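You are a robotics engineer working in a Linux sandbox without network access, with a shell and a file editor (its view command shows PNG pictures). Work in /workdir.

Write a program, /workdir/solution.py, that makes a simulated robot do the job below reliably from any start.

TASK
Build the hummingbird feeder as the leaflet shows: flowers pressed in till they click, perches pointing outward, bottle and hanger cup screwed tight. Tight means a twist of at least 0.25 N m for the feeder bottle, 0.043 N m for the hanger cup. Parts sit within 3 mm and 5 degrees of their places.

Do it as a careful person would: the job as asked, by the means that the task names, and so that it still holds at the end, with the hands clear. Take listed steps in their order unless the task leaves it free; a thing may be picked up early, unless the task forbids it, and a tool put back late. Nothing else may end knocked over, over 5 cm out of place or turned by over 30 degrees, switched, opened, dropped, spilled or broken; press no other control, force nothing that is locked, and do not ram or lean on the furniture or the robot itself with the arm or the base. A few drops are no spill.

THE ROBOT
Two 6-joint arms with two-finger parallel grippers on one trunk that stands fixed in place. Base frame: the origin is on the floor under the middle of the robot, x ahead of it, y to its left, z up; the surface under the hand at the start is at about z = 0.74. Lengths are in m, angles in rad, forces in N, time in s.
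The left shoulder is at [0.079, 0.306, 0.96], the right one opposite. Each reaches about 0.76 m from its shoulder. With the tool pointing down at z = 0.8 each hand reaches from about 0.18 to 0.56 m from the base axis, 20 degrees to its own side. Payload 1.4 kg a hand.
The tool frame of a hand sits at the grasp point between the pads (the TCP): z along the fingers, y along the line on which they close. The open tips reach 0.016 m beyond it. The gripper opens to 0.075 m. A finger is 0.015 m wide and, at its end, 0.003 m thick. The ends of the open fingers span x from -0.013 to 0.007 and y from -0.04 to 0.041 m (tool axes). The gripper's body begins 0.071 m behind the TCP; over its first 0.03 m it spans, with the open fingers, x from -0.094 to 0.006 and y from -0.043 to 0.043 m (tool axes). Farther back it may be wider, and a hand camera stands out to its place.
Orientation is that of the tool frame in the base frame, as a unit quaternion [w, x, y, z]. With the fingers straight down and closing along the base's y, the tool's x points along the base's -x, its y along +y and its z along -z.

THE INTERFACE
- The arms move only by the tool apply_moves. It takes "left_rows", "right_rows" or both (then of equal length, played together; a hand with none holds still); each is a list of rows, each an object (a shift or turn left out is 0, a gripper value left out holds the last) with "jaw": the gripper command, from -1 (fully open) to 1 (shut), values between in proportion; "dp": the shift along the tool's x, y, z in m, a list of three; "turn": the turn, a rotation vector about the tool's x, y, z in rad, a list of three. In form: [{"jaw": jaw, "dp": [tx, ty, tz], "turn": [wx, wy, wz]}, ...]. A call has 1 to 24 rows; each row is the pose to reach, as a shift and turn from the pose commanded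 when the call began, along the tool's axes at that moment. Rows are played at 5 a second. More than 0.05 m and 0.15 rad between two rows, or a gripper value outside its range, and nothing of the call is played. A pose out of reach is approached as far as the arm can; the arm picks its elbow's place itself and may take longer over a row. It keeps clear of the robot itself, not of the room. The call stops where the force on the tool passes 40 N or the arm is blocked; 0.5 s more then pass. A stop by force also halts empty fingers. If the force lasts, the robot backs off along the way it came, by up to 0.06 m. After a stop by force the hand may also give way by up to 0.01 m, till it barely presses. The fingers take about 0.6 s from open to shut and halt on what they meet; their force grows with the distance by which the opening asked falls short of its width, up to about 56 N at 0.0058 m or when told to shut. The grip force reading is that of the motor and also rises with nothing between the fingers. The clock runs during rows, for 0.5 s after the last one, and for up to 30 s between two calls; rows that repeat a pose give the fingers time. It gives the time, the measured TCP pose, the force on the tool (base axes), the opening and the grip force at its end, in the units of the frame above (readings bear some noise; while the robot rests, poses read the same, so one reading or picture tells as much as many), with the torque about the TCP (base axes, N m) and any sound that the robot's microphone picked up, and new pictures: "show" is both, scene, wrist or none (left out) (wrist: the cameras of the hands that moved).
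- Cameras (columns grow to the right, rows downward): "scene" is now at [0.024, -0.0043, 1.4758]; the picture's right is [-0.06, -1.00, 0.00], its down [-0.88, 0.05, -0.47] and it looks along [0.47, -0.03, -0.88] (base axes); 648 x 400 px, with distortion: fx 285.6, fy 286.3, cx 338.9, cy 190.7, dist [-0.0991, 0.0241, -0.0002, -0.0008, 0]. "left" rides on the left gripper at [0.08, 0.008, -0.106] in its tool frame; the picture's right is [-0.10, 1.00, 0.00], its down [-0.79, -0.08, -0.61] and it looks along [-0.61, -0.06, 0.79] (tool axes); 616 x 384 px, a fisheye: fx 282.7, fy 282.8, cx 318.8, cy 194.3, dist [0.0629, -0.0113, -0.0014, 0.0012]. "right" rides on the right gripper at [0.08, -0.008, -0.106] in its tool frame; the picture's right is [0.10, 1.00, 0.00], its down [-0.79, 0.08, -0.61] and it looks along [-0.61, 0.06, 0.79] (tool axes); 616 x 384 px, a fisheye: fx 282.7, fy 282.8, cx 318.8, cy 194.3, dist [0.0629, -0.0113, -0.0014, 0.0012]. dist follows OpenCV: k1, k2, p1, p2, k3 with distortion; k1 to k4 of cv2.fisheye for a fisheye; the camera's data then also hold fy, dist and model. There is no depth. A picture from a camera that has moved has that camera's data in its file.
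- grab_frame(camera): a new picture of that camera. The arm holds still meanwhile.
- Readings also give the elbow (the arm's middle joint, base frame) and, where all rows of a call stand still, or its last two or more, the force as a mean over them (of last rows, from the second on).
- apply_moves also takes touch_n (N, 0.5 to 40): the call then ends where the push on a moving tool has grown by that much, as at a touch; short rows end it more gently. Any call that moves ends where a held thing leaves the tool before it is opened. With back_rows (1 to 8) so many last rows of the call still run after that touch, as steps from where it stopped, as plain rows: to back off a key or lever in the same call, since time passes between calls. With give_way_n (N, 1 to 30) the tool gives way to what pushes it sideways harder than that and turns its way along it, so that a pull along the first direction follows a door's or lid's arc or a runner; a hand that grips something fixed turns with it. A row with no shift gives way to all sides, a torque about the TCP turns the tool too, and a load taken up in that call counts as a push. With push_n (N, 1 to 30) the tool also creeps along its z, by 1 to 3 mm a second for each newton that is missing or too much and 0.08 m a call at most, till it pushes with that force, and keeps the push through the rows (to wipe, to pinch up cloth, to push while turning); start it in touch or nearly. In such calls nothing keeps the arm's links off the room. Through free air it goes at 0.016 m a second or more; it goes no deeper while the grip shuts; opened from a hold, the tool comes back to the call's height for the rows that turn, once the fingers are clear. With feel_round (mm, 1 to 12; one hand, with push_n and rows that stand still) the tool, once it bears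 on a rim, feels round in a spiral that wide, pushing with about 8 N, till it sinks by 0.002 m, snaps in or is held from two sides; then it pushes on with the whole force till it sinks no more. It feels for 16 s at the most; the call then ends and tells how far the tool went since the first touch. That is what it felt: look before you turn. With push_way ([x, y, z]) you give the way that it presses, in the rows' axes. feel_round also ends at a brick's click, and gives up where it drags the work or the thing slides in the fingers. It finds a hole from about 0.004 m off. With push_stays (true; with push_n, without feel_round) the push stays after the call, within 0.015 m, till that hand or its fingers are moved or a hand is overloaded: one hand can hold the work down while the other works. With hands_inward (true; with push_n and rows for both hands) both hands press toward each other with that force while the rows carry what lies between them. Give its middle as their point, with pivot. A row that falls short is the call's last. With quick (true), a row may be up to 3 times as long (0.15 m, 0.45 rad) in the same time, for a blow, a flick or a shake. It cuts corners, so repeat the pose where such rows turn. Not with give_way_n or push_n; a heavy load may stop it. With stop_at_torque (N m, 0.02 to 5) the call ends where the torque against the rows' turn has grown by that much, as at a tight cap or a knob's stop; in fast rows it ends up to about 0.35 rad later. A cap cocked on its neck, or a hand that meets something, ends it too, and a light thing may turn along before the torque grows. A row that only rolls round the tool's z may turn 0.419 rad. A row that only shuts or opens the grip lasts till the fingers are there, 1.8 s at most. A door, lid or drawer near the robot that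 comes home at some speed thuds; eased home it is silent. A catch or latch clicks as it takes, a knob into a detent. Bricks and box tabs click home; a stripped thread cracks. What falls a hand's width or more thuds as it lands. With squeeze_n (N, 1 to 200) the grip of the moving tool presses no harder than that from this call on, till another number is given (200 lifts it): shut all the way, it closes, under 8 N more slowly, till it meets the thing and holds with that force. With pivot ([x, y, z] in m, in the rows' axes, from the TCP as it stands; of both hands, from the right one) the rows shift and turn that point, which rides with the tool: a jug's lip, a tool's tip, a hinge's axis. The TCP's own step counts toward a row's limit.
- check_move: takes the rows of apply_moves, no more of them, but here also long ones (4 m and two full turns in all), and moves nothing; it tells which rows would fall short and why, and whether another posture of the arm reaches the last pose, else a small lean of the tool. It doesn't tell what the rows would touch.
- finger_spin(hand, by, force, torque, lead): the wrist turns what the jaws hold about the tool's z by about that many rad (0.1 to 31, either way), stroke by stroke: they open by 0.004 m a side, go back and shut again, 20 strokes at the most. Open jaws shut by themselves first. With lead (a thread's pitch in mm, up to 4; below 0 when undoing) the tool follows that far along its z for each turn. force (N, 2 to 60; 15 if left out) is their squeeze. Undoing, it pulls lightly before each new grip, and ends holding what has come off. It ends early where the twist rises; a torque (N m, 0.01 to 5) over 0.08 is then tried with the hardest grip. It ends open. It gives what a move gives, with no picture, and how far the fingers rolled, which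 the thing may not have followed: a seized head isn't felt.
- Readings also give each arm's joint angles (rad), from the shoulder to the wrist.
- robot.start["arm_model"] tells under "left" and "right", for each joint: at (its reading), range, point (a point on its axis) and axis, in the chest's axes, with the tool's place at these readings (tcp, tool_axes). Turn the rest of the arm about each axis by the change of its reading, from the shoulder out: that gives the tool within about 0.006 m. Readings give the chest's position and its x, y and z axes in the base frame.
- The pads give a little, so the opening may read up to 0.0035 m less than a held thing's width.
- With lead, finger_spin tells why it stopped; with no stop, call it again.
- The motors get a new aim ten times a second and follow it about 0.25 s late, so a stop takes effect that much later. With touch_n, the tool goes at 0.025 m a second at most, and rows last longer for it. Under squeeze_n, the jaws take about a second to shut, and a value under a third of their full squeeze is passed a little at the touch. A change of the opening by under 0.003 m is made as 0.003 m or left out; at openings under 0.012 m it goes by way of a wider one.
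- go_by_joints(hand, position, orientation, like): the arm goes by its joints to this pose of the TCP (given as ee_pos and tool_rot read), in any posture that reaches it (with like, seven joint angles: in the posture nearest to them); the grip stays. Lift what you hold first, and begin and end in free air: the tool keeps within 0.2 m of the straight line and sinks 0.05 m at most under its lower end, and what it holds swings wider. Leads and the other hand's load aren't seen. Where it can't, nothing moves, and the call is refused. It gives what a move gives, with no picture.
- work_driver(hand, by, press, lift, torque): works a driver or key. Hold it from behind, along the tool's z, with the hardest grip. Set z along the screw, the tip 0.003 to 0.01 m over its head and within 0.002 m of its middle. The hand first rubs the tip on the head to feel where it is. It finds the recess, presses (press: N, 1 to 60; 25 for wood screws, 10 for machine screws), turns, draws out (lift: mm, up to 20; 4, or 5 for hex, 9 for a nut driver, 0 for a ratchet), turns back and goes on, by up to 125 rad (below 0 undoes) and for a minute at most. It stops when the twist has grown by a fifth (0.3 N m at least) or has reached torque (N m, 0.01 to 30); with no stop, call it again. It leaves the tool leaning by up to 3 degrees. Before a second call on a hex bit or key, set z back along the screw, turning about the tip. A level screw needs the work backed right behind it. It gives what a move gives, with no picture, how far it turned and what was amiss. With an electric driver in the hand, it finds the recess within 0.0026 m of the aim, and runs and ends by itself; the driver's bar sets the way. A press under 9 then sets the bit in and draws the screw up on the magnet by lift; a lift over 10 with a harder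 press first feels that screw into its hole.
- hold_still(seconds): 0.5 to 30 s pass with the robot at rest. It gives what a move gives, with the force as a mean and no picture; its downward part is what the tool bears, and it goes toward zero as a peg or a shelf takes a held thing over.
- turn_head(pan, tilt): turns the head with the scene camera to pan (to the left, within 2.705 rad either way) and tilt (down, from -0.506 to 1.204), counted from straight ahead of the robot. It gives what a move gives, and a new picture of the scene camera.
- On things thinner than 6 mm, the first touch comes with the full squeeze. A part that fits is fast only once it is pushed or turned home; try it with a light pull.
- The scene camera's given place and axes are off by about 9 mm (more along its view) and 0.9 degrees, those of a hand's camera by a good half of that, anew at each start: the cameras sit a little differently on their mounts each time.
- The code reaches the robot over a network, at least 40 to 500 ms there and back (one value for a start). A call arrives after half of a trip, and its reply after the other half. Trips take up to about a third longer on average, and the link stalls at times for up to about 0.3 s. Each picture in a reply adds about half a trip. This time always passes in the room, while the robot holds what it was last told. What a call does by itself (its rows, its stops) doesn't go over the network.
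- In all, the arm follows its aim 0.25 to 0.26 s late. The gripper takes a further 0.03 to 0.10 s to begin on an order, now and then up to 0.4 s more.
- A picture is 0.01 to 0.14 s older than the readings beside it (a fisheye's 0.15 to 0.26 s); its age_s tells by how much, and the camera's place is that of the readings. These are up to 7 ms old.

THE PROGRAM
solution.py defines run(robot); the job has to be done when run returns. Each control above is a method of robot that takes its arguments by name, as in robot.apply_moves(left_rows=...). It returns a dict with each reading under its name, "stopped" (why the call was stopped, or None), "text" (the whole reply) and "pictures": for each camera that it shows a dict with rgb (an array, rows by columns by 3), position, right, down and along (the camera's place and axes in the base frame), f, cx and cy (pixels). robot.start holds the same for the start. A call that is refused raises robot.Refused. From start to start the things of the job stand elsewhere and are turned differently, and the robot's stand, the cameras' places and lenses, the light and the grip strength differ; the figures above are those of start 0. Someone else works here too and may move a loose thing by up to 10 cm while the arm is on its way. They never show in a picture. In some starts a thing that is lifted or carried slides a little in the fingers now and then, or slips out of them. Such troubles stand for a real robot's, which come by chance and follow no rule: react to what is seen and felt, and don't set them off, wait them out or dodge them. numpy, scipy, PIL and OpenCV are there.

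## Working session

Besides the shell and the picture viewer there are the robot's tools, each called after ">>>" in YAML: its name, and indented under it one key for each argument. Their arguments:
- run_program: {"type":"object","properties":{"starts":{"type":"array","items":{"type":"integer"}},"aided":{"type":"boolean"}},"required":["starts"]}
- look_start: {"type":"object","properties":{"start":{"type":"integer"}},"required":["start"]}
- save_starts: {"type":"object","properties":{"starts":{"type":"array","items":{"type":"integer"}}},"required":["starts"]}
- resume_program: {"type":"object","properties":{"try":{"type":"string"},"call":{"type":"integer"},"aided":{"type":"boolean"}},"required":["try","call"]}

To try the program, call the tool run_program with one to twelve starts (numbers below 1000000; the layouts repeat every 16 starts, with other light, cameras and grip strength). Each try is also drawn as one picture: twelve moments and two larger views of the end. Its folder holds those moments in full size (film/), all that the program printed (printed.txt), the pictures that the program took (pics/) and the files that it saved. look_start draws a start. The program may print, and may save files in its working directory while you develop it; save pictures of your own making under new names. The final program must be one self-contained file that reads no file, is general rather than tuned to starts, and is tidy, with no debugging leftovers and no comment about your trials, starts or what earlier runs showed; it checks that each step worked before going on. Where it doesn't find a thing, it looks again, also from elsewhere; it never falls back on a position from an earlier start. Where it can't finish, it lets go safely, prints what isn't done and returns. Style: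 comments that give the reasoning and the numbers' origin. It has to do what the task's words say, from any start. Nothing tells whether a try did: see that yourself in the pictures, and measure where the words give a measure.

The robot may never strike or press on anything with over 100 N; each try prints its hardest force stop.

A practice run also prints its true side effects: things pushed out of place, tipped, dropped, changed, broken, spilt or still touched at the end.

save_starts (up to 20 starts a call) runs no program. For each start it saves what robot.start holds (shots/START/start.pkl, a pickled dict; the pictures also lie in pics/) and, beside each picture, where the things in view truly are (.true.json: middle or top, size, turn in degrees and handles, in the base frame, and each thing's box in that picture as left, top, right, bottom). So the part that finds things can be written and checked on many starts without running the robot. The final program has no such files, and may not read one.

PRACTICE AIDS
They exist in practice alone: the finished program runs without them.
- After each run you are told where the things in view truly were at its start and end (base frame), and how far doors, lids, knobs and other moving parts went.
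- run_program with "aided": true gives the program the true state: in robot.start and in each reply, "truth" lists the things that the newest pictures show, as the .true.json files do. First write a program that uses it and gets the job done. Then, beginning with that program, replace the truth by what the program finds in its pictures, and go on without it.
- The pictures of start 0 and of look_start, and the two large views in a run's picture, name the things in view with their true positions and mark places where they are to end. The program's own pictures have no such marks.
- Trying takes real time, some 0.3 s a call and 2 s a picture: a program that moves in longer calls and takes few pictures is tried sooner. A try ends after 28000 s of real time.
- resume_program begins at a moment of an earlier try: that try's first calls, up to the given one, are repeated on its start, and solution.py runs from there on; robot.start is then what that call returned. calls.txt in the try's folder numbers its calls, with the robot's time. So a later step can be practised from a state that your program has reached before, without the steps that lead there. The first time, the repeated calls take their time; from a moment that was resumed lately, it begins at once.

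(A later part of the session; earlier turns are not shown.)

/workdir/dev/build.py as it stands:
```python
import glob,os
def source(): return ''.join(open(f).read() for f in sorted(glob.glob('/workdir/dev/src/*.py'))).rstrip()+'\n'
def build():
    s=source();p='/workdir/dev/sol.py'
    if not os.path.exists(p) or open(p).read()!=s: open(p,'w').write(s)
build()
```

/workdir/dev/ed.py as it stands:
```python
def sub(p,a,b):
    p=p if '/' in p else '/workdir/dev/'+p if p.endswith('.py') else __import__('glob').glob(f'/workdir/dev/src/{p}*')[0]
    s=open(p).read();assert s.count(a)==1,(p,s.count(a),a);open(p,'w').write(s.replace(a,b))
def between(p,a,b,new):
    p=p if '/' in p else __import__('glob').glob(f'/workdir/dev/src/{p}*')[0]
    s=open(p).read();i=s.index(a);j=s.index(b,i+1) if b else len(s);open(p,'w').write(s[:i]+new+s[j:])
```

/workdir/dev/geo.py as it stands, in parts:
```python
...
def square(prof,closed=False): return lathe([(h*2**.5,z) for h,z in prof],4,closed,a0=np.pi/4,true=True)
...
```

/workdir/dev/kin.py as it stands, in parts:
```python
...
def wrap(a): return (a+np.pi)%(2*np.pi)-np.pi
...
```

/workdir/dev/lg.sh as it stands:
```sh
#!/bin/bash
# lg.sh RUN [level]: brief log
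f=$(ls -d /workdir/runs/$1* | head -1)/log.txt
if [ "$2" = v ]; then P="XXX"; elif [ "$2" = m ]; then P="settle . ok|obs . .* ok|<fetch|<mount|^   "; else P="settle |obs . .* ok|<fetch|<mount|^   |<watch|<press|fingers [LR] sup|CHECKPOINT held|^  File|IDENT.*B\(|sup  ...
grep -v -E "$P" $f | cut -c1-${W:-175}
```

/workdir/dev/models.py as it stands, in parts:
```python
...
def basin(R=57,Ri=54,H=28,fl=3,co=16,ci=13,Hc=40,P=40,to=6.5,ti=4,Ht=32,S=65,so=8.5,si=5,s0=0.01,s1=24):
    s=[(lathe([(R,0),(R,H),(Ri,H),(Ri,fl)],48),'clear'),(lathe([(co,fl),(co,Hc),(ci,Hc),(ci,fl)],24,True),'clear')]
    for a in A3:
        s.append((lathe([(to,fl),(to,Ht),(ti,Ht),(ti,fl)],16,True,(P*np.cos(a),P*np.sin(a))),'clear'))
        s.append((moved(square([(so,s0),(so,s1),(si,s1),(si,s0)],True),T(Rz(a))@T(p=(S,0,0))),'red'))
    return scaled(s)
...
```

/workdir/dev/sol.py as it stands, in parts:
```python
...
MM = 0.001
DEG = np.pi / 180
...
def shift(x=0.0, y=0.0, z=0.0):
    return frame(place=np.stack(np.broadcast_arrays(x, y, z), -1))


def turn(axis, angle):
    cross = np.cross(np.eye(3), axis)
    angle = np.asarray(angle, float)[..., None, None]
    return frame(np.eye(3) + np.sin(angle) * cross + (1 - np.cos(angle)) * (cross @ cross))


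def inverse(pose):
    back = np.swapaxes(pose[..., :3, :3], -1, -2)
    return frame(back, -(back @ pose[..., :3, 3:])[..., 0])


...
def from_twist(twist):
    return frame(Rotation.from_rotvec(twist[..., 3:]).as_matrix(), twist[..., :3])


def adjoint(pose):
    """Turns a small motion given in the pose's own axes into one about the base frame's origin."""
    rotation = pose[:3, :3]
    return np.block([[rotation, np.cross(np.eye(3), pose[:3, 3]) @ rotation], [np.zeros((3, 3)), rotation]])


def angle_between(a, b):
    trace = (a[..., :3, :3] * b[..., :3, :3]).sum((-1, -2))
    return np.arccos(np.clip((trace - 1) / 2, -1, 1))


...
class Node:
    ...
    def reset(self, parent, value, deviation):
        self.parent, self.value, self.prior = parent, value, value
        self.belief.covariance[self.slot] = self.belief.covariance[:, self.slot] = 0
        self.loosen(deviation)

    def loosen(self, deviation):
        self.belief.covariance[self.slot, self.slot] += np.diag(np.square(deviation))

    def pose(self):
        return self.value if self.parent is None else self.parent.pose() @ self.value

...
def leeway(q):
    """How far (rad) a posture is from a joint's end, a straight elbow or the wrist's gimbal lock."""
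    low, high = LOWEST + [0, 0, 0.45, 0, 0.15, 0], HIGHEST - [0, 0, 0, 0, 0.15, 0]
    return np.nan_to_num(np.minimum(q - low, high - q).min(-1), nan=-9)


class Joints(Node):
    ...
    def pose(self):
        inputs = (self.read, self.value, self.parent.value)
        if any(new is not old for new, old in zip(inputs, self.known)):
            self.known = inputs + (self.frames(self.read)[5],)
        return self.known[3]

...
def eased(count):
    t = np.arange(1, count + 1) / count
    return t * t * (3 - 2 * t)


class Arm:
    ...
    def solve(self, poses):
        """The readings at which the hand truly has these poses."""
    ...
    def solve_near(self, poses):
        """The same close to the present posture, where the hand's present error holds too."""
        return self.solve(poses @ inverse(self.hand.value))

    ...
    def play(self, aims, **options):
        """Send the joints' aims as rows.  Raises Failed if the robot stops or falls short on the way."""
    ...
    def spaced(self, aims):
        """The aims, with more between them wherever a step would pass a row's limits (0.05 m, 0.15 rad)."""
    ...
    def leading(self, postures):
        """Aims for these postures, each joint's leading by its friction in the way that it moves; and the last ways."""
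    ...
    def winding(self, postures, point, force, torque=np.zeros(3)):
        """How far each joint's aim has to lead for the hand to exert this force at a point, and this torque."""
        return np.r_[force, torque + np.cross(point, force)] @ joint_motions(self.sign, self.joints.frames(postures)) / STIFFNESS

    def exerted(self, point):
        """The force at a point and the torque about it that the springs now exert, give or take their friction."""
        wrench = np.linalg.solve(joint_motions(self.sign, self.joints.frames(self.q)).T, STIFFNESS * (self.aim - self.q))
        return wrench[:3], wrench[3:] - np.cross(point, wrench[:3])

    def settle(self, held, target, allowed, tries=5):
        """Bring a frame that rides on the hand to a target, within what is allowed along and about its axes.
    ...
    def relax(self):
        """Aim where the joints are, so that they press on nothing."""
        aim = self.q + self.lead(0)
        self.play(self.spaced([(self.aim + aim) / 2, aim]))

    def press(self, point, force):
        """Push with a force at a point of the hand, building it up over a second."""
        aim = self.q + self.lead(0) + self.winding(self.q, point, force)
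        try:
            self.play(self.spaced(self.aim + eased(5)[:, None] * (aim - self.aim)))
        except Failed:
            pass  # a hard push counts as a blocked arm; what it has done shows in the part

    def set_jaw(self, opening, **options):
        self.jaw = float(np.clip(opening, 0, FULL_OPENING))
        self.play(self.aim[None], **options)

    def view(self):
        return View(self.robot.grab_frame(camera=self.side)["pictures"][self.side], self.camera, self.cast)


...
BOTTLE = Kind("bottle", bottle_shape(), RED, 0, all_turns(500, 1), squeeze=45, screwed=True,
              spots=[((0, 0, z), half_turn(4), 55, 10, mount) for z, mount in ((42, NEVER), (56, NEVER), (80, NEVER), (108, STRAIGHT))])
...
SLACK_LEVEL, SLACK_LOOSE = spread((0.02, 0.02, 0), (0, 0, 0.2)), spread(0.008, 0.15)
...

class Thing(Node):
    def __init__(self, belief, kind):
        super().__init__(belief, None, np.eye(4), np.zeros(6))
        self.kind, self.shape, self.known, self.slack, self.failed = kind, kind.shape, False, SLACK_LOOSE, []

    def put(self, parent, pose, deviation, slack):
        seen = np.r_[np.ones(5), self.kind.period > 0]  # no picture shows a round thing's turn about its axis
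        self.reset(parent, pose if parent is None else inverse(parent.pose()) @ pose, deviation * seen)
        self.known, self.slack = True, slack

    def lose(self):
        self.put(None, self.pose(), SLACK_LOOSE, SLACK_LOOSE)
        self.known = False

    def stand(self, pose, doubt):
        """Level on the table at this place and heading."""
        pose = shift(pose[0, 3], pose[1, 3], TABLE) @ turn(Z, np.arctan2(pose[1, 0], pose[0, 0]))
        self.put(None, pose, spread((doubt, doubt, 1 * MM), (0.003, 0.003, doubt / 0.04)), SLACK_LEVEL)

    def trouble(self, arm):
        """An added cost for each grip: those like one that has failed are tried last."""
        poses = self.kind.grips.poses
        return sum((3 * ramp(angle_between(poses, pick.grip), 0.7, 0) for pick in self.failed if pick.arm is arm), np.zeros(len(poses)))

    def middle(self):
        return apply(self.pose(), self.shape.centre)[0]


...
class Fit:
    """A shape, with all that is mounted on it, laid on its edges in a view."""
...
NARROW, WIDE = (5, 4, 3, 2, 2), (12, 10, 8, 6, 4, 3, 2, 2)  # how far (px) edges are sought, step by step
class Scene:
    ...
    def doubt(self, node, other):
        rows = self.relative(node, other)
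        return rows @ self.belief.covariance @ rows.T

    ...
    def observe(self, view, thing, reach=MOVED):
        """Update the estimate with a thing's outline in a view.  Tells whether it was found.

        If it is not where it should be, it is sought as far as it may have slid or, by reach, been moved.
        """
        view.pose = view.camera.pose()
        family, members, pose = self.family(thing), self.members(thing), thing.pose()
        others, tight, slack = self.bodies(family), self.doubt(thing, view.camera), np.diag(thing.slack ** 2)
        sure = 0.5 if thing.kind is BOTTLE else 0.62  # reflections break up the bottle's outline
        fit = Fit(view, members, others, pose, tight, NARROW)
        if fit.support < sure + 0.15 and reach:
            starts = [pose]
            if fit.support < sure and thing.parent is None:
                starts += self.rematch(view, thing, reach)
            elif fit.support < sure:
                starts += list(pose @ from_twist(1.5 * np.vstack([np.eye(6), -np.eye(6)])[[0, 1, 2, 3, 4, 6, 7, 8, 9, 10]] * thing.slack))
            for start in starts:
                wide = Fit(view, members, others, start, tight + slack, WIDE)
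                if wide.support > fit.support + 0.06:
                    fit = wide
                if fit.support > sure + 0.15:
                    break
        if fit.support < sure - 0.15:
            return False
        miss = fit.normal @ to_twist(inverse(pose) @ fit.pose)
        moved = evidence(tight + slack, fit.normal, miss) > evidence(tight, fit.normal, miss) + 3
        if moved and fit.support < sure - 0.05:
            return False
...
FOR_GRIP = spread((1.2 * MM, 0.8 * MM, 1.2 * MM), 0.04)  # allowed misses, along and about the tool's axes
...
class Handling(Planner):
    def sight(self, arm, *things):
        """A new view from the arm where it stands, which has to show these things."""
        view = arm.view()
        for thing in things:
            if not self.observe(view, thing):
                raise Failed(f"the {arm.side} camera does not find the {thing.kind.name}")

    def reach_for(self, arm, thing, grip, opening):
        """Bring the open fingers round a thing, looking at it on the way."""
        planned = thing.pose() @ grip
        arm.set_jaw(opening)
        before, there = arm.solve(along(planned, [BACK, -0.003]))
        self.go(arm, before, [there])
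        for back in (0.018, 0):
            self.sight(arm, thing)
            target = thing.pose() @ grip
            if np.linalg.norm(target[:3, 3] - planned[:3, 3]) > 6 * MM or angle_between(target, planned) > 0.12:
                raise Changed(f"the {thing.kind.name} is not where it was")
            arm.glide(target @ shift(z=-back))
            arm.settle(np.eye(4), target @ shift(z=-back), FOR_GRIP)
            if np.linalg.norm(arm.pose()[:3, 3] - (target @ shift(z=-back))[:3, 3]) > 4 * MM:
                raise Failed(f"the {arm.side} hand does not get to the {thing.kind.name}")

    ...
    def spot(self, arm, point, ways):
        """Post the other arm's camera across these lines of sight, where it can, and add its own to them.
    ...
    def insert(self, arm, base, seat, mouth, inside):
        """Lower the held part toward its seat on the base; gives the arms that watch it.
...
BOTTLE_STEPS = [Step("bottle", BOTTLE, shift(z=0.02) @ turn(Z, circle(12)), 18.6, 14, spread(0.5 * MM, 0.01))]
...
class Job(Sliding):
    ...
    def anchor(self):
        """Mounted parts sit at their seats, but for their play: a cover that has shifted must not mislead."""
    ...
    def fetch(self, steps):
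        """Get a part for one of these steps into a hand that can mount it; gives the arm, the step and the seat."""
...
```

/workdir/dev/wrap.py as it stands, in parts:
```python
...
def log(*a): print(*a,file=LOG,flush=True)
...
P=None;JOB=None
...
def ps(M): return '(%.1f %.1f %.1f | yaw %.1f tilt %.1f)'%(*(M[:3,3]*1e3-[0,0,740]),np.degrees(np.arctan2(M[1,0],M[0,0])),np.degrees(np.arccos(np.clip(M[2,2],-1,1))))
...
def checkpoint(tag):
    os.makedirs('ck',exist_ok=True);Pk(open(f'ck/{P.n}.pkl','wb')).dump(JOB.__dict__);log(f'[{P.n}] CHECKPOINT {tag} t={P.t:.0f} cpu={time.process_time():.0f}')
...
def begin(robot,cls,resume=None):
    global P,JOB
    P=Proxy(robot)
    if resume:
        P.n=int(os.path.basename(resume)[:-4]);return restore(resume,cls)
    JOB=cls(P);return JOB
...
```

View /workdir/tmp/a.png

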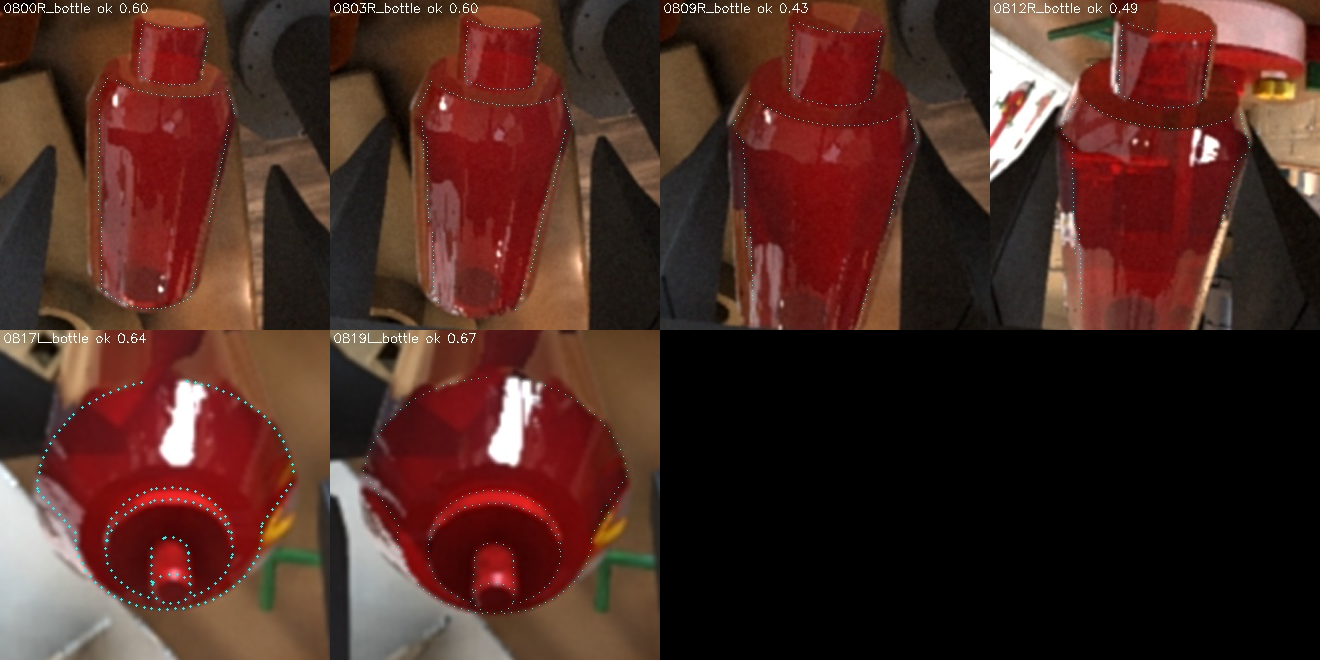

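```bash
cd /workdir/dev; python3 - <<'E'
from ed import *
sub('40','''    def loosen(self, deviation):
        self.belief.covariance[self.slot, self.slot] += np.diag(np.square(deviation))
''','''    def blur(self, deviation):
        return np.diag(np.square(deviation))

    def loosen(self, deviation):
        self.belief.covariance[self.slot, self.slot] += self.blur(deviation)
''')
between('55','class Thing(Node):','    def lose(self)','''class Thing(Node):
    def __init__(self, belief, kind):
        self.kind, self.shape, self.known, self.slack, self.failed = kind, kind.shape, False, SLACK_LOOSE, []
        super().__init__(belief, None, np.eye(4), np.zeros(6))

    def give(self):
        """Its motions for shifts along and turns about the axes in which it gives: at its middle, its seat or the pads."""
        seat = np.eye(4) if isinstance(self.parent, Thing) else inverse(self.value)
        axes = adjoint(shift(*self.shape.centre) if self.parent is None else seat)
        axes[5] *= self.kind.period > 0  # no picture shows a round thing's turn about its axis
        return axes

    def blur(self, deviation):
        return self.give() @ super().blur(deviation) @ self.give().T

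    def put(self, parent, pose, deviation, slack):
        self.reset(parent, pose if parent is None else inverse(parent.pose()) @ pose, deviation)
        self.known, self.slack = True, slack

''')
sub('60','self.doubt(thing, view.camera), np.diag(thing.slack ** 2)','self.doubt(thing, view.camera), thing.blur(thing.slack)')
sub('60','''                starts += list(pose @ from_twist(1.5 * np.vstack([np.eye(6), -np.eye(6)])[[0, 1, 2, 3, 4, 6, 7, 8, 9, 10]] * thing.slack))
''','''                starts += list(pose @ from_twist(1.5 * np.vstack([np.eye(6), -np.eye(6)]) * thing.slack @ thing.give().T))
''')
sub('60','''                wide = Fit(view, members, others, start, tight + slack, WIDE)
                if wide.support > fit.support + 0.06:
''','''                wide = Fit(view, members, others, start, tight + slack, WIDE)
                if wide.support > fit.support + (0.06 if start is pose or thing.parent is None else 0.12):
''')
# reach_for: a held thing is followed
sub('85','''            self.sight(arm, thing)
            target = thing.pose() @ grip
            if np.linalg.norm(target[:3, 3] - planned[:3, 3]) > 6 * MM or angle_between(target, planned) > 0.12:
''','''            self.sight(arm, thing)
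            target = thing.pose() @ grip
            leave = 1 if thing.parent is None and thing.kind is not BOTTLE else 2  # loose parts lie in tight spots
            if np.linalg.norm(target[:3, 3] - planned[:3, 3]) > leave * 6 * MM or angle_between(target, planned) > leave * 0.12:
''')
E
cat > /workdir/solution.py <<'E'
import sys; sys.path.insert(0,'/workdir/dev')
from wrap import *
import wrap
def run(robot):
    job=begin(robot,Job,'/workdir/runs/021_start11/ck/796.pkl')
    b=job.bottle;p=b.pose();b.value=b.prior=p@turn(Z,np.arctan2(p[2,1],p[2,0]))
    try:
        arm,step,seat=job.fetch(BOTTLE_STEPS)
        job.anchor()
        job.insert(arm,job.basin,seat,step.mouth,step.inside)
        checkpoint('bottle in')
    except Exception:
        log(traceback.format_exc()); print('EXC')
E
cd /workdir/tmp/m; OMP_NUM_THREADS=1 python3 -c "
import sys;sys.path.insert(0,'/workdir/dev');import wrap"
```

```text
(no output)
```

>>> resume_program:
  try: "021_start11"
  call: 796

```text
start 11: the program ran to its end; ended at 1644 s after 75 calls; force stops 0; side effects: hb bottle is still touched; picture: runs/024_start11/film.png
truly, at the start (base frame, m): feeder basin middle [0.425, 0.039, 0.76], turned -79.0 degrees; feeder cover middle [0.338, 0.229, 0.749], turned 70.0 degrees; feeder perch middle [0.464, -0.422, 0.747], turned -174.0 degrees; feeder perch middle [0.42, -0.168, 0.765], turned 72.0 degrees; feeder perch middle [0.231, -0.102, 0.747], turned 139.0 degrees; feeder flower middle [0.365, 0.338, 0.752], turned 27.0 degrees; feeder flower middle [0.307, 0.109, 0.752], turned 20.0 degrees; feeder flower middle [0.276, 0.053, 0.752], turned 66.0 degrees; feeder bottle middle [0.252, -0.2, 0.768], turned -107.0 degrees; hanger cup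 middle [0.296, -0.292, 0.763], turned -121.0 degrees; bottle rack middle [0.33, -0.16, 0.755], turned -90.0 degrees; perch board middle [0.454, -0.233, 0.755], turned -89.0 degrees; water filter leaflet middle [0.631, -0.19, 0.873], turned 90.0 degrees; flower board middle [0.46, 0.29, 0.752], turned -90.0 degrees; feeder leaflet middle [0.638, 0.257, 0.873], turned -90.0 degrees
truly, at the end (base frame, m): feeder basin middle [0.386, 0.034, 0.761], turned -79.0 degrees; feeder cover middle [0.396, 0.036, 0.776], turned 41.0 degrees; feeder perch middle [0.448, -0.025, 0.761], turned -49.0 degrees; feeder perch middle [0.421, 0.112, 0.761], turned 71.0 degrees; feeder perch middle [0.316, 0.02, 0.763], turned -168.0 degrees; feeder flower middle [0.408, 0.074, 0.772], turned 161.0 degrees; feeder flower middle [0.356, 0.028, 0.773], turned 42.0 degrees; feeder flower middle [0.421, 0.006, 0.772], turned -107.0 degrees; feeder bottle middle [0.396, 0.036, 0.848], turned 129.0 degrees; hanger cup middle [0.296, -0.292, 0.763], turned -121.0 degrees; bottle rack middle [0.33, -0.16, 0.755], turned -90.0 degrees; perch board middle [0.454, -0.233, 0.755], turned -89.0 degrees; water filter leaflet middle [0.631, -0.19, 0.873], turned 90.0 degrees; flower board middle [0.46, 0.29, 0.752], turned -90.0 degrees; feeder leaflet middle [0.638, 0.257, 0.873], turned -90.0 degrees; filter base middle [0.815, 0.03, 0.765], turned 90.0 degrees
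```

```bash
cd /workdir/tmp/m; W=220 /workdir/dev/lg.sh 024 v | grep -v -E "settle . ok 0" | tail -60; OMP_NUM_THREADS=1 python3 /workdir/dev/ov.py 024 bottle
```

```text
[796] >grasp right bottle (213.8 -271.4 30.2 | yaw -107.1 tilt 89.4) k27 w55 at [ 4.8  0.  42. ] z [-1.  0. -0.] open 71 tilt 1 c 0.0
[800] obs R bottle ok sup 0.43 0.62 0.59 0.10 0.06 n 171 rel [-1.8 1.0 -1.7 mm -0.0 -0.1 -0.1 deg] own 0.7 0.3s
[802] settle r ok 1 [-1.1 -1.1 -0.2 mm 0.2 -0.1 -0.1 deg] -> [0.0 -0.2 -0.5 mm 0.0 0.1 -0.0 deg]
[803] obs R bottle ok sup 0.54 0.66 n 151 rel [1.6 0.5 -1.2 mm 0.1 -0.3 0.0 deg] own 0.4 0.2s
[805] settle r ok 1 [-1.5 -1.1 -1.3 mm 0.4 -0.5 -0.0 deg] -> [-0.6 -0.8 0.2 mm 0.3 -0.2 -0.0 deg]
[809] obs R bottle ok sup 0.39 0.58 0.40 0.54 0.46 0.56 0.39 0.20 0.45 0.30 0.50 0.58 0.34 0.19 n 149 rel [0.8 -1.3 -0.2 mm 0.6 0.8 -0.0 deg] own 1.5 1.3s
[809] CHECKPOINT held0 t=1534 cpu=10
[809] <take width 55.3 grip off [-0.7 0.6 -1.1 mm 0.3 -1.1 -0.6 deg]
[809] >hand_over right k566 w55 at [ -0.   -0.  112.8] z [ 0.  0. -1.] at (423.3 -96.3 101.7 | yaw -83.7 tilt 118.1)
[812] obs R bottle ok sup 0.49 0.53 0.33 0.48 0.52 0.50 0.44 0.22 0.38 0.26 0.43 0.50 0.24 0.17 n 151 rel [0.1 0.0 0.0 mm 0.0 -0.0 0.0 deg] own 0.1 1.2s
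[817] obs L bottle ok sup 0.18 0.57 0.23 0.21 0.57 0.57 0.14 0.17 0.53 0.61 0.22 0.55 0.05 0.16 n 140 rel [2.4 -0.3 2.2 mm -0.7 -3.7 0.0 deg] own 3.2 0.7s
[819] obs L bottle ok sup 0.26 0.66 n 151 rel [-0.4 -2.6 -1.4 mm -0.7 0.9 -0.0 deg] own 2.0 0.1s
[822] settle l ok 2 [3.2 2.0 0.2 mm -0.3 0.5 -0.4 deg] -> [1.0 0.3 0.6 mm 0.1 -0.0 -0.3 deg]
[828] obs L bottle ok sup 0.58 0.58 n 152 rel [-0.7 0.3 0.1 mm 0.0 0.5 0.0 deg] own 0.8 0.2s
[828] <hand_over width 55.3 grip off [0.3 -0.4 0.5 mm -0.3 -0.1 -0.2 deg]
[828] CHECKPOINT held bottle t=1570 cpu=13
[828] <fetch None
[828] >insert left seat [-0.  0. 20.] basin (376.7 37.1 1.4 | yaw -48.9 tilt 0.3)
[835] obs L basin ok sup 0.68 0.68 n 700 rel [0.4 3.3 0.1 mm 0.2 0.0 0.1 deg] own 2.0 0.8s
[840] obs L basin ok sup 0.68 0.70 n 696 rel [0.9 -0.1 0.9 mm 0.1 -0.2 -0.0 deg] own 1.0 0.8s
[840] obs L bottle ok sup 0.64 0.64 n 152 rel [0.0 0.4 -0.1 mm 0.1 -0.0 0.0 deg] own 0.4 0.2s
[840] obs R basin ok sup 0.83 n 571 rel [1.3 -1.5 -0.0 mm -0.1 -0.0 0.0 deg] own 0.9 0.4s
[840] obs R bottle ok sup 0.50 0.68 n 75 rel [-3.2 2.8 0.8 mm 0.2 2.8 -0.0 deg] own 4.3 0.1s
[840] <watch 2/2 in base (-0.9 -7.4 52.0 | yaw 179.8 tilt 2.4) sd [2.6 1.5 0.6 mm 1.0 1.7 0.1 deg]
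[844] obs L basin ok sup 0.70 0.71 n 699 rel [0.2 -0.1 0.3 mm -0.1 -0.0 -0.0 deg] own 0.2 0.8s
[844] obs L bottle ok sup 0.20 0.62 0.62 0.62 0.62 0.67 0.34 0.66 0.17 0.20 0.20 0.29 0.44 0.63 n 133 rel [3.3 -2.2 -0.9 mm -0.0 -2.7 -0.0 deg] own 4.0 1.0s
[844] obs R basin ok sup 0.86 n 580 rel [0.8 0.2 -0.2 mm 0.0 -0.0 -0.1 deg] own 0.2 0.4s
[844] obs R bottle ok sup 0.59 0.74 n 82 rel [-4.0 3.2 1.2 mm 1.1 3.3 -0.0 deg] own 5.2 0.1s
[844] <watch 2/2 in base (-0.2 -8.3 52.1 | yaw 179.9 tilt 3.5) sd [2.4 1.5 0.6 mm 1.0 1.7 0.1 deg]
[847] obs L basin ok sup 0.67 0.69 n 687 rel [-2.2 -1.4 -0.6 mm -0.1 0.3 -0.2 deg] own 0.5 0.9s
[847] obs L bottle ok sup 0.25 0.62 0.39 0.65 0.61 0.60 0.36 0.63 0.29 0.14 0.24 0.32 0.39 0.53 n 147 rel [2.3 -3.7 -1.0 mm -1.4 -2.4 0.0 deg] own 4.4 1.0s
[847] obs R basin ok sup 0.84 n 544 rel [-0.0 -0.3 -0.1 mm -0.0 0.0 0.0 deg] own 0.1 0.4s
[847] obs R bottle ok sup 0.70 n 72 rel [0.7 1.7 -0.4 mm 0.4 -0.2 -0.0 deg] own 1.9 0.1s
[847] <watch 2/2 in base (-3.6 1.3 38.3 | yaw -179.9 tilt 2.8) sd [0.9 0.7 0.3 mm 0.4 0.4 0.1 deg]
[852] settle l NO 5 [-3.4 1.3 3.5 mm 0.5 2.8 -0.1 deg] -> [0.2 -0.8 2.7 mm -0.3 1.5 -0.1 deg]
[854] obs L basin ok sup 0.67 0.67 n 687 rel [1.2 0.0 0.2 mm 0.0 -0.2 -0.1 deg] own 0.1 0.9s
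[854] obs L bottle ok sup 0.60 0.64 n 144 rel [0.2 -0.2 0.0 mm -0.1 -0.1 0.0 deg] own 0.3 0.1s
[854] obs R basin ok sup 0.68 0.85 n 547 rel [-0.8 -1.3 -0.5 mm -0.1 -0.0 0.1 deg] own 1.6 0.9s
[854] obs R bottle ok sup 0.49 0.72 n 71 rel [2.6 -0.6 1.5 mm -1.2 -1.0 -0.0 deg] own 3.0 0.1s
[854] <watch 2/2 in base (-2.9 1.1 40.9 | yaw -180.0 tilt 3.0) sd [2.0 1.4 0.8 mm 0.9 1.4 0.2 deg]
[857] settle l NO 3 [-3.0 1.1 -1.1 mm 1.1 2.8 0.0 deg] -> [-2.0 0.3 2.9 mm 0.1 2.4 -0.1 deg]
[860] settle l NO 3 [-2.1 0.3 -1.1 mm 0.1 2.4 -0.1 deg] -> [-0.1 -1.8 0.6 mm -0.5 1.7 0.0 deg]
[863] settle l NO 3 [-0.2 -1.8 -1.4 mm -0.5 1.7 0.0 deg] -> [0.2 -1.3 -0.8 mm -0.4 1.5 0.0 deg]
[866] settle l NO 3 [0.1 -1.3 -2.8 mm -0.4 1.5 0.0 deg] -> [0.3 -1.3 -2.2 mm -0.4 1.4 -0.0 deg]
[869] settle l NO 3 [0.3 -1.3 -4.2 mm -0.4 1.4 -0.0 deg] -> [0.4 -0.7 -3.9 mm -0.3 1.4 0.0 deg]
[871] obs L basin ok sup 0.57 0.68 0.67 0.07 0.18 n 679 rel [3.6 0.7 -0.8 mm -0.1 0.2 -0.4 deg] own 4.1 2.3s
[871] obs L bottle ok sup 0.28 0.66 n 142 rel [-2.6 -1.6 -0.8 mm 0.4 0.9 0.0 deg] own 3.2 0.1s
[871] obs R basin ok sup 0.86 n 525 rel [-1.7 -3.6 0.9 mm -0.8 0.3 -0.0 deg] own 3.4 0.4s
[871] obs R bottle ok sup 0.66 n 69 rel [0.6 1.7 -0.3 mm 0.4 -0.2 -0.0 deg] own 1.8 0.1s
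[871] <watch 2/2 in base (-1.3 -1.5 33.0 | yaw -179.7 tilt 1.0) sd [1.0 0.7 0.3 mm 0.4 0.5 0.1 deg]
[871] CHECKPOINT bottle in t=1643 cpu=27
17
```

View /workdir/tmp/a.png

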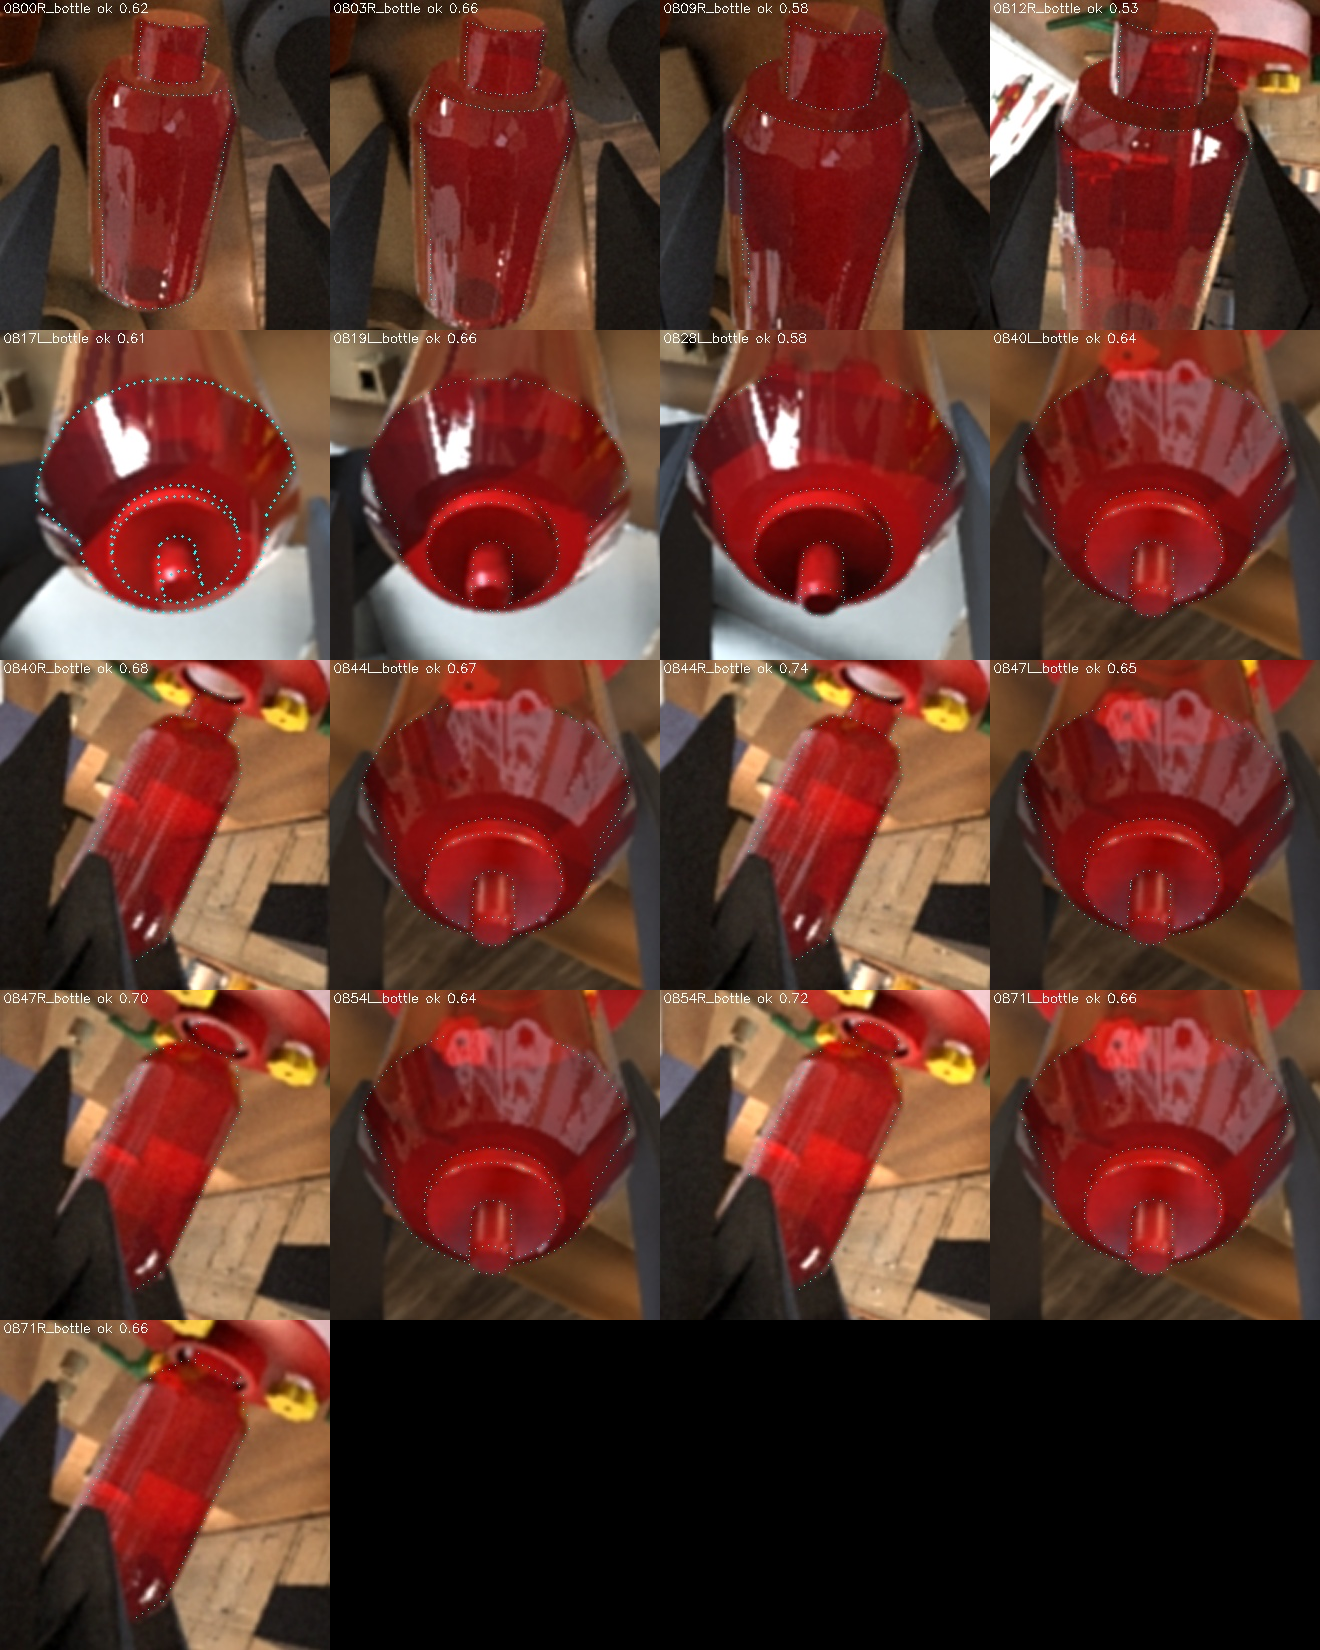

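```bash
cd /workdir/tmp/m; ls /workdir/runs/024_start11/pics | grep png | tr '\n' ' '; python3 - <<'E'
import cv2,numpy as np,glob
fs=sorted(glob.glob('/workdir/runs/024_start11/pics/*.png'))
L=[f for f in fs if 'left' in f];R=[f for f in fs if 'right' in f]
ims=[cv2.imread(f) for f in (L[-1],R[-1],L[2],R[-4])]
ims=[cv2.resize(np.clip(i*1.3,0,255).astype(np.uint8)[:,108:508],None,fx=1.9,fy=1.9,interpolation=cv2.INTER_CUBIC) for i in ims]
cv2.imwrite('/workdir/tmp/a.png',np.vstack([np.hstack(ims[:2]),np.hstack(ims[2:])]))
E
```

```text
860_right.png 864_right.png 867_right.png 873_right.png 876_right.png 881_left.png 883_left.png 892_left.png 899_left.png 904_left.png 905_right.png 908_left.png 909_right.png 911_left.png 912_right.png 918_left.png 919_right.png 935_left.png 936_right.png 
```

View /workdir/tmp/a.png

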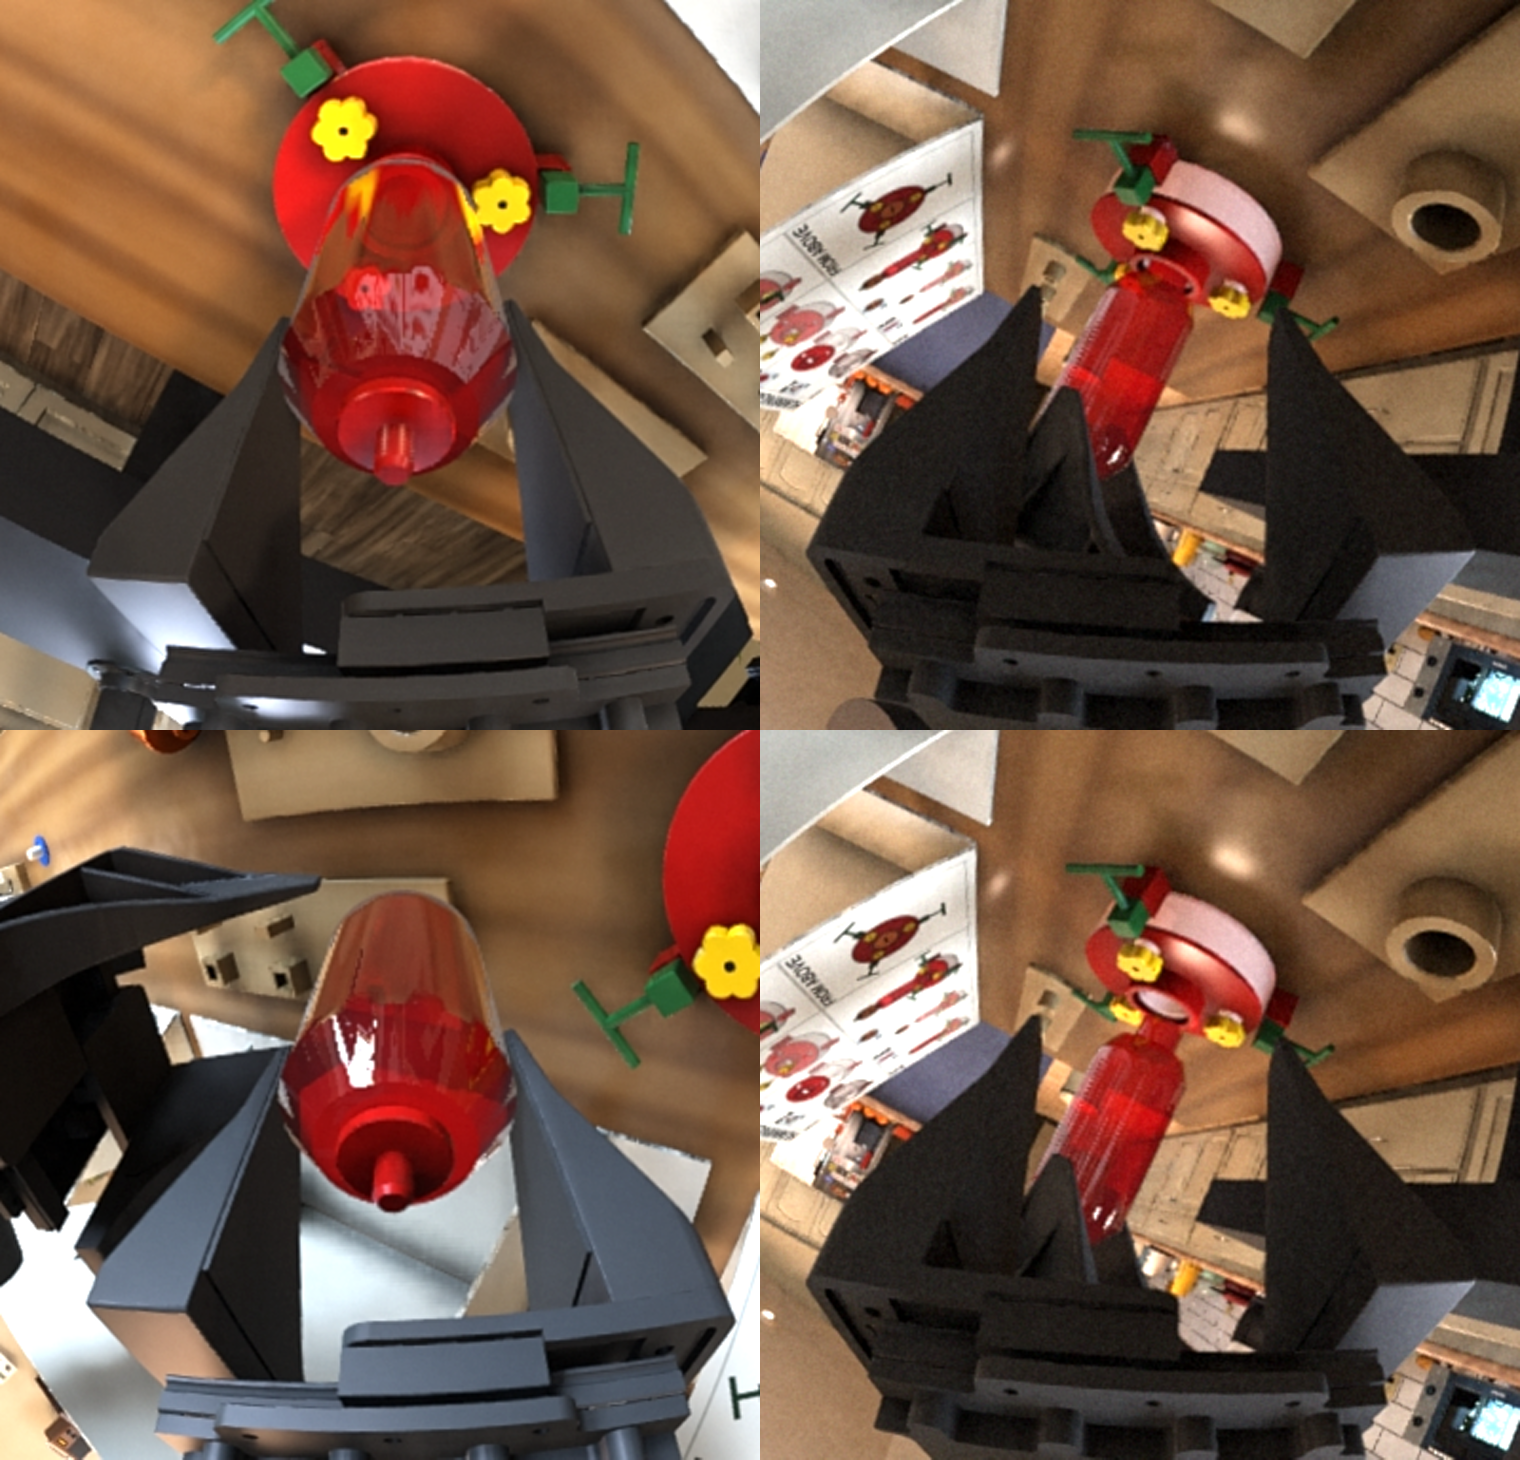

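```bash
cat > /workdir/dev/exp1.py <<'E'
from wrap import *
import wrap
def about(point,angles): return shift(*point)@turn(Z,angles)@shift(*-point)
def rep(job,arm,tag):
    p=arm.pose();F,T=arm.exerted(p[:3,3]);L=wrap.P.last
    log(f'[{wrap.P.n}] {tag} hand {ps(p)} w {arm.width*1e3:.1f} F {F} Tz {T[2]:.3f} read F {L[arm.side+"_force"]} M {L[arm.side+"_moment"]} lag {(arm.aim-arm.q)*1e3}')
def span(job,arm,pose):
    a=np.arange(-360,361,5)*DEG
    q=arm.solve(about(pose[:3,3],a)@pose)
    ok=(leeway(q)>0.08)
    i=j=72
    while i>0 and ok[i-1] and abs(q[i-1]-q[i]).max()<.5: i-=1
    while j<144 and ok[j+1] and abs(q[j+1]-q[j]).max()<.5: j+=1
    return a[i],a[j]
def stroke(job,arm,start,a0,a1,push,torque=0):
    n=int(abs(a1-a0)/0.1)+2
    poses=about(start[:3,3],a0+eased(n)*(a1-a0))@start
    poses[:,2,3]=arm.pose()[2,3]
    q=arm.solve_near(poses);aims,_=arm.leading(q)
    q=np.vstack([q,q[-1:]])
    arm.play(arm.spaced(aims+arm.winding(q,start[:3,3],-push*Z,-torque*Z)))
E
cat > /workdir/solution.py <<'E'
import sys; sys.path.insert(0,'/workdir/dev')
from exp1 import *
def run(robot):
    job=begin(robot,Job,'/workdir/runs/024_start11/ck/871.pkl')
    try:
        arm=job.left;spot=job.right
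        start=arm.pose();lo,hi=span(job,arm,start);log('span',np.degrees([lo,hi]),arm.q)
        arm.relax();rep(job,arm,'relax')
        a=0
        for k in range(8):
            arm.press(arm.pose()[:3,3],-6*Z);rep(job,arm,'press')
            while a-30*DEG>lo:
                stroke(job,arm,start,a,a-30*DEG,6);a-=30*DEG;rep(job,arm,'a %.0f'%np.degrees(a))
            v=spot.view();job.observe(v,job.basin);log('basin',ps(job.basin.pose()))
            arm.relax();arm.set_jaw(0.072)
            n=int((hi-a)/(45*DEG))*45*DEG
            stroke(job,arm,start,a,a+n,0);a+=n
            tgt=about(start[:3,3],a)@start;tgt[2,3]=arm.pose()[2,3]
            arm.settle(np.eye(4),tgt,FOR_GRIP)
            arm.relax();arm.set_jaw(0,squeeze_n=45);rep(job,arm,'regrip a %.0f'%np.degrees(a))
            checkpoint('regrip')
            if k==3: break
    except Exception:
        log(traceback.format_exc()); print('EXC')
E
```

```text
(no output)
```

>>> resume_program:
  try: "024_start11"
  call: 871

```text
start 11: the program ran to its end; ended at 1773 s after 61 calls; force stops 0; side effects: hb bottle is still touched; picture: runs/025_start11/film.png
truly, at the start (base frame, m): feeder basin middle [0.425, 0.039, 0.76], turned -79.0 degrees; feeder cover middle [0.338, 0.229, 0.749], turned 70.0 degrees; feeder perch middle [0.464, -0.422, 0.747], turned -174.0 degrees; feeder perch middle [0.42, -0.168, 0.765], turned 72.0 degrees; feeder perch middle [0.231, -0.102, 0.747], turned 139.0 degrees; feeder flower middle [0.365, 0.338, 0.752], turned 27.0 degrees; feeder flower middle [0.307, 0.109, 0.752], turned 20.0 degrees; feeder flower middle [0.276, 0.053, 0.752], turned 66.0 degrees; feeder bottle middle [0.252, -0.2, 0.768], turned -107.0 degrees;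 hanger cup middle [0.296, -0.292, 0.763], turned -121.0 degrees; bottle rack middle [0.33, -0.16, 0.755], turned -90.0 degrees; perch board middle [0.454, -0.233, 0.755], turned -89.0 degrees; water filter leaflet middle [0.631, -0.19, 0.873], turned 90.0 degrees; flower board middle [0.46, 0.29, 0.752], turned -90.0 degrees; feeder leaflet middle [0.638, 0.257, 0.873], turned -90.0 degrees
truly, at the end (base frame, m): feeder basin middle [0.389, 0.035, 0.76], turned -81.0 degrees; feeder cover middle [0.398, 0.036, 0.775], turned 39.0 degrees; feeder perch middle [0.447, -0.027, 0.761], turned -51.0 degrees; feeder perch middle [0.427, 0.111, 0.761], turned 68.0 degrees; feeder perch middle [0.317, 0.024, 0.761], turned -171.0 degrees; feeder flower middle [0.412, 0.073, 0.772], turned 159.0 degrees; feeder flower middle [0.358, 0.03, 0.772], turned 39.0 degrees; feeder flower middle [0.422, 0.005, 0.772], turned -110.0 degrees; feeder bottle middle [0.397, 0.036, 0.842], turned -50.0 degrees; hanger cup middle [0.296, -0.292, 0.763], turned -121.0 degrees; bottle rack middle [0.33, -0.16, 0.755], turned -90.0 degrees; perch board middle [0.454, -0.233, 0.755], turned -89.0 degrees; water filter leaflet middle [0.631, -0.19, 0.873], turned 90.0 degrees; flower board middle [0.46, 0.29, 0.752], turned -90.0 degrees; feeder leaflet middle [0.638, 0.257, 0.873], turned -90.0 degrees; filter base middle [0.815, 0.03, 0.765], turned 90.0 degrees
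```

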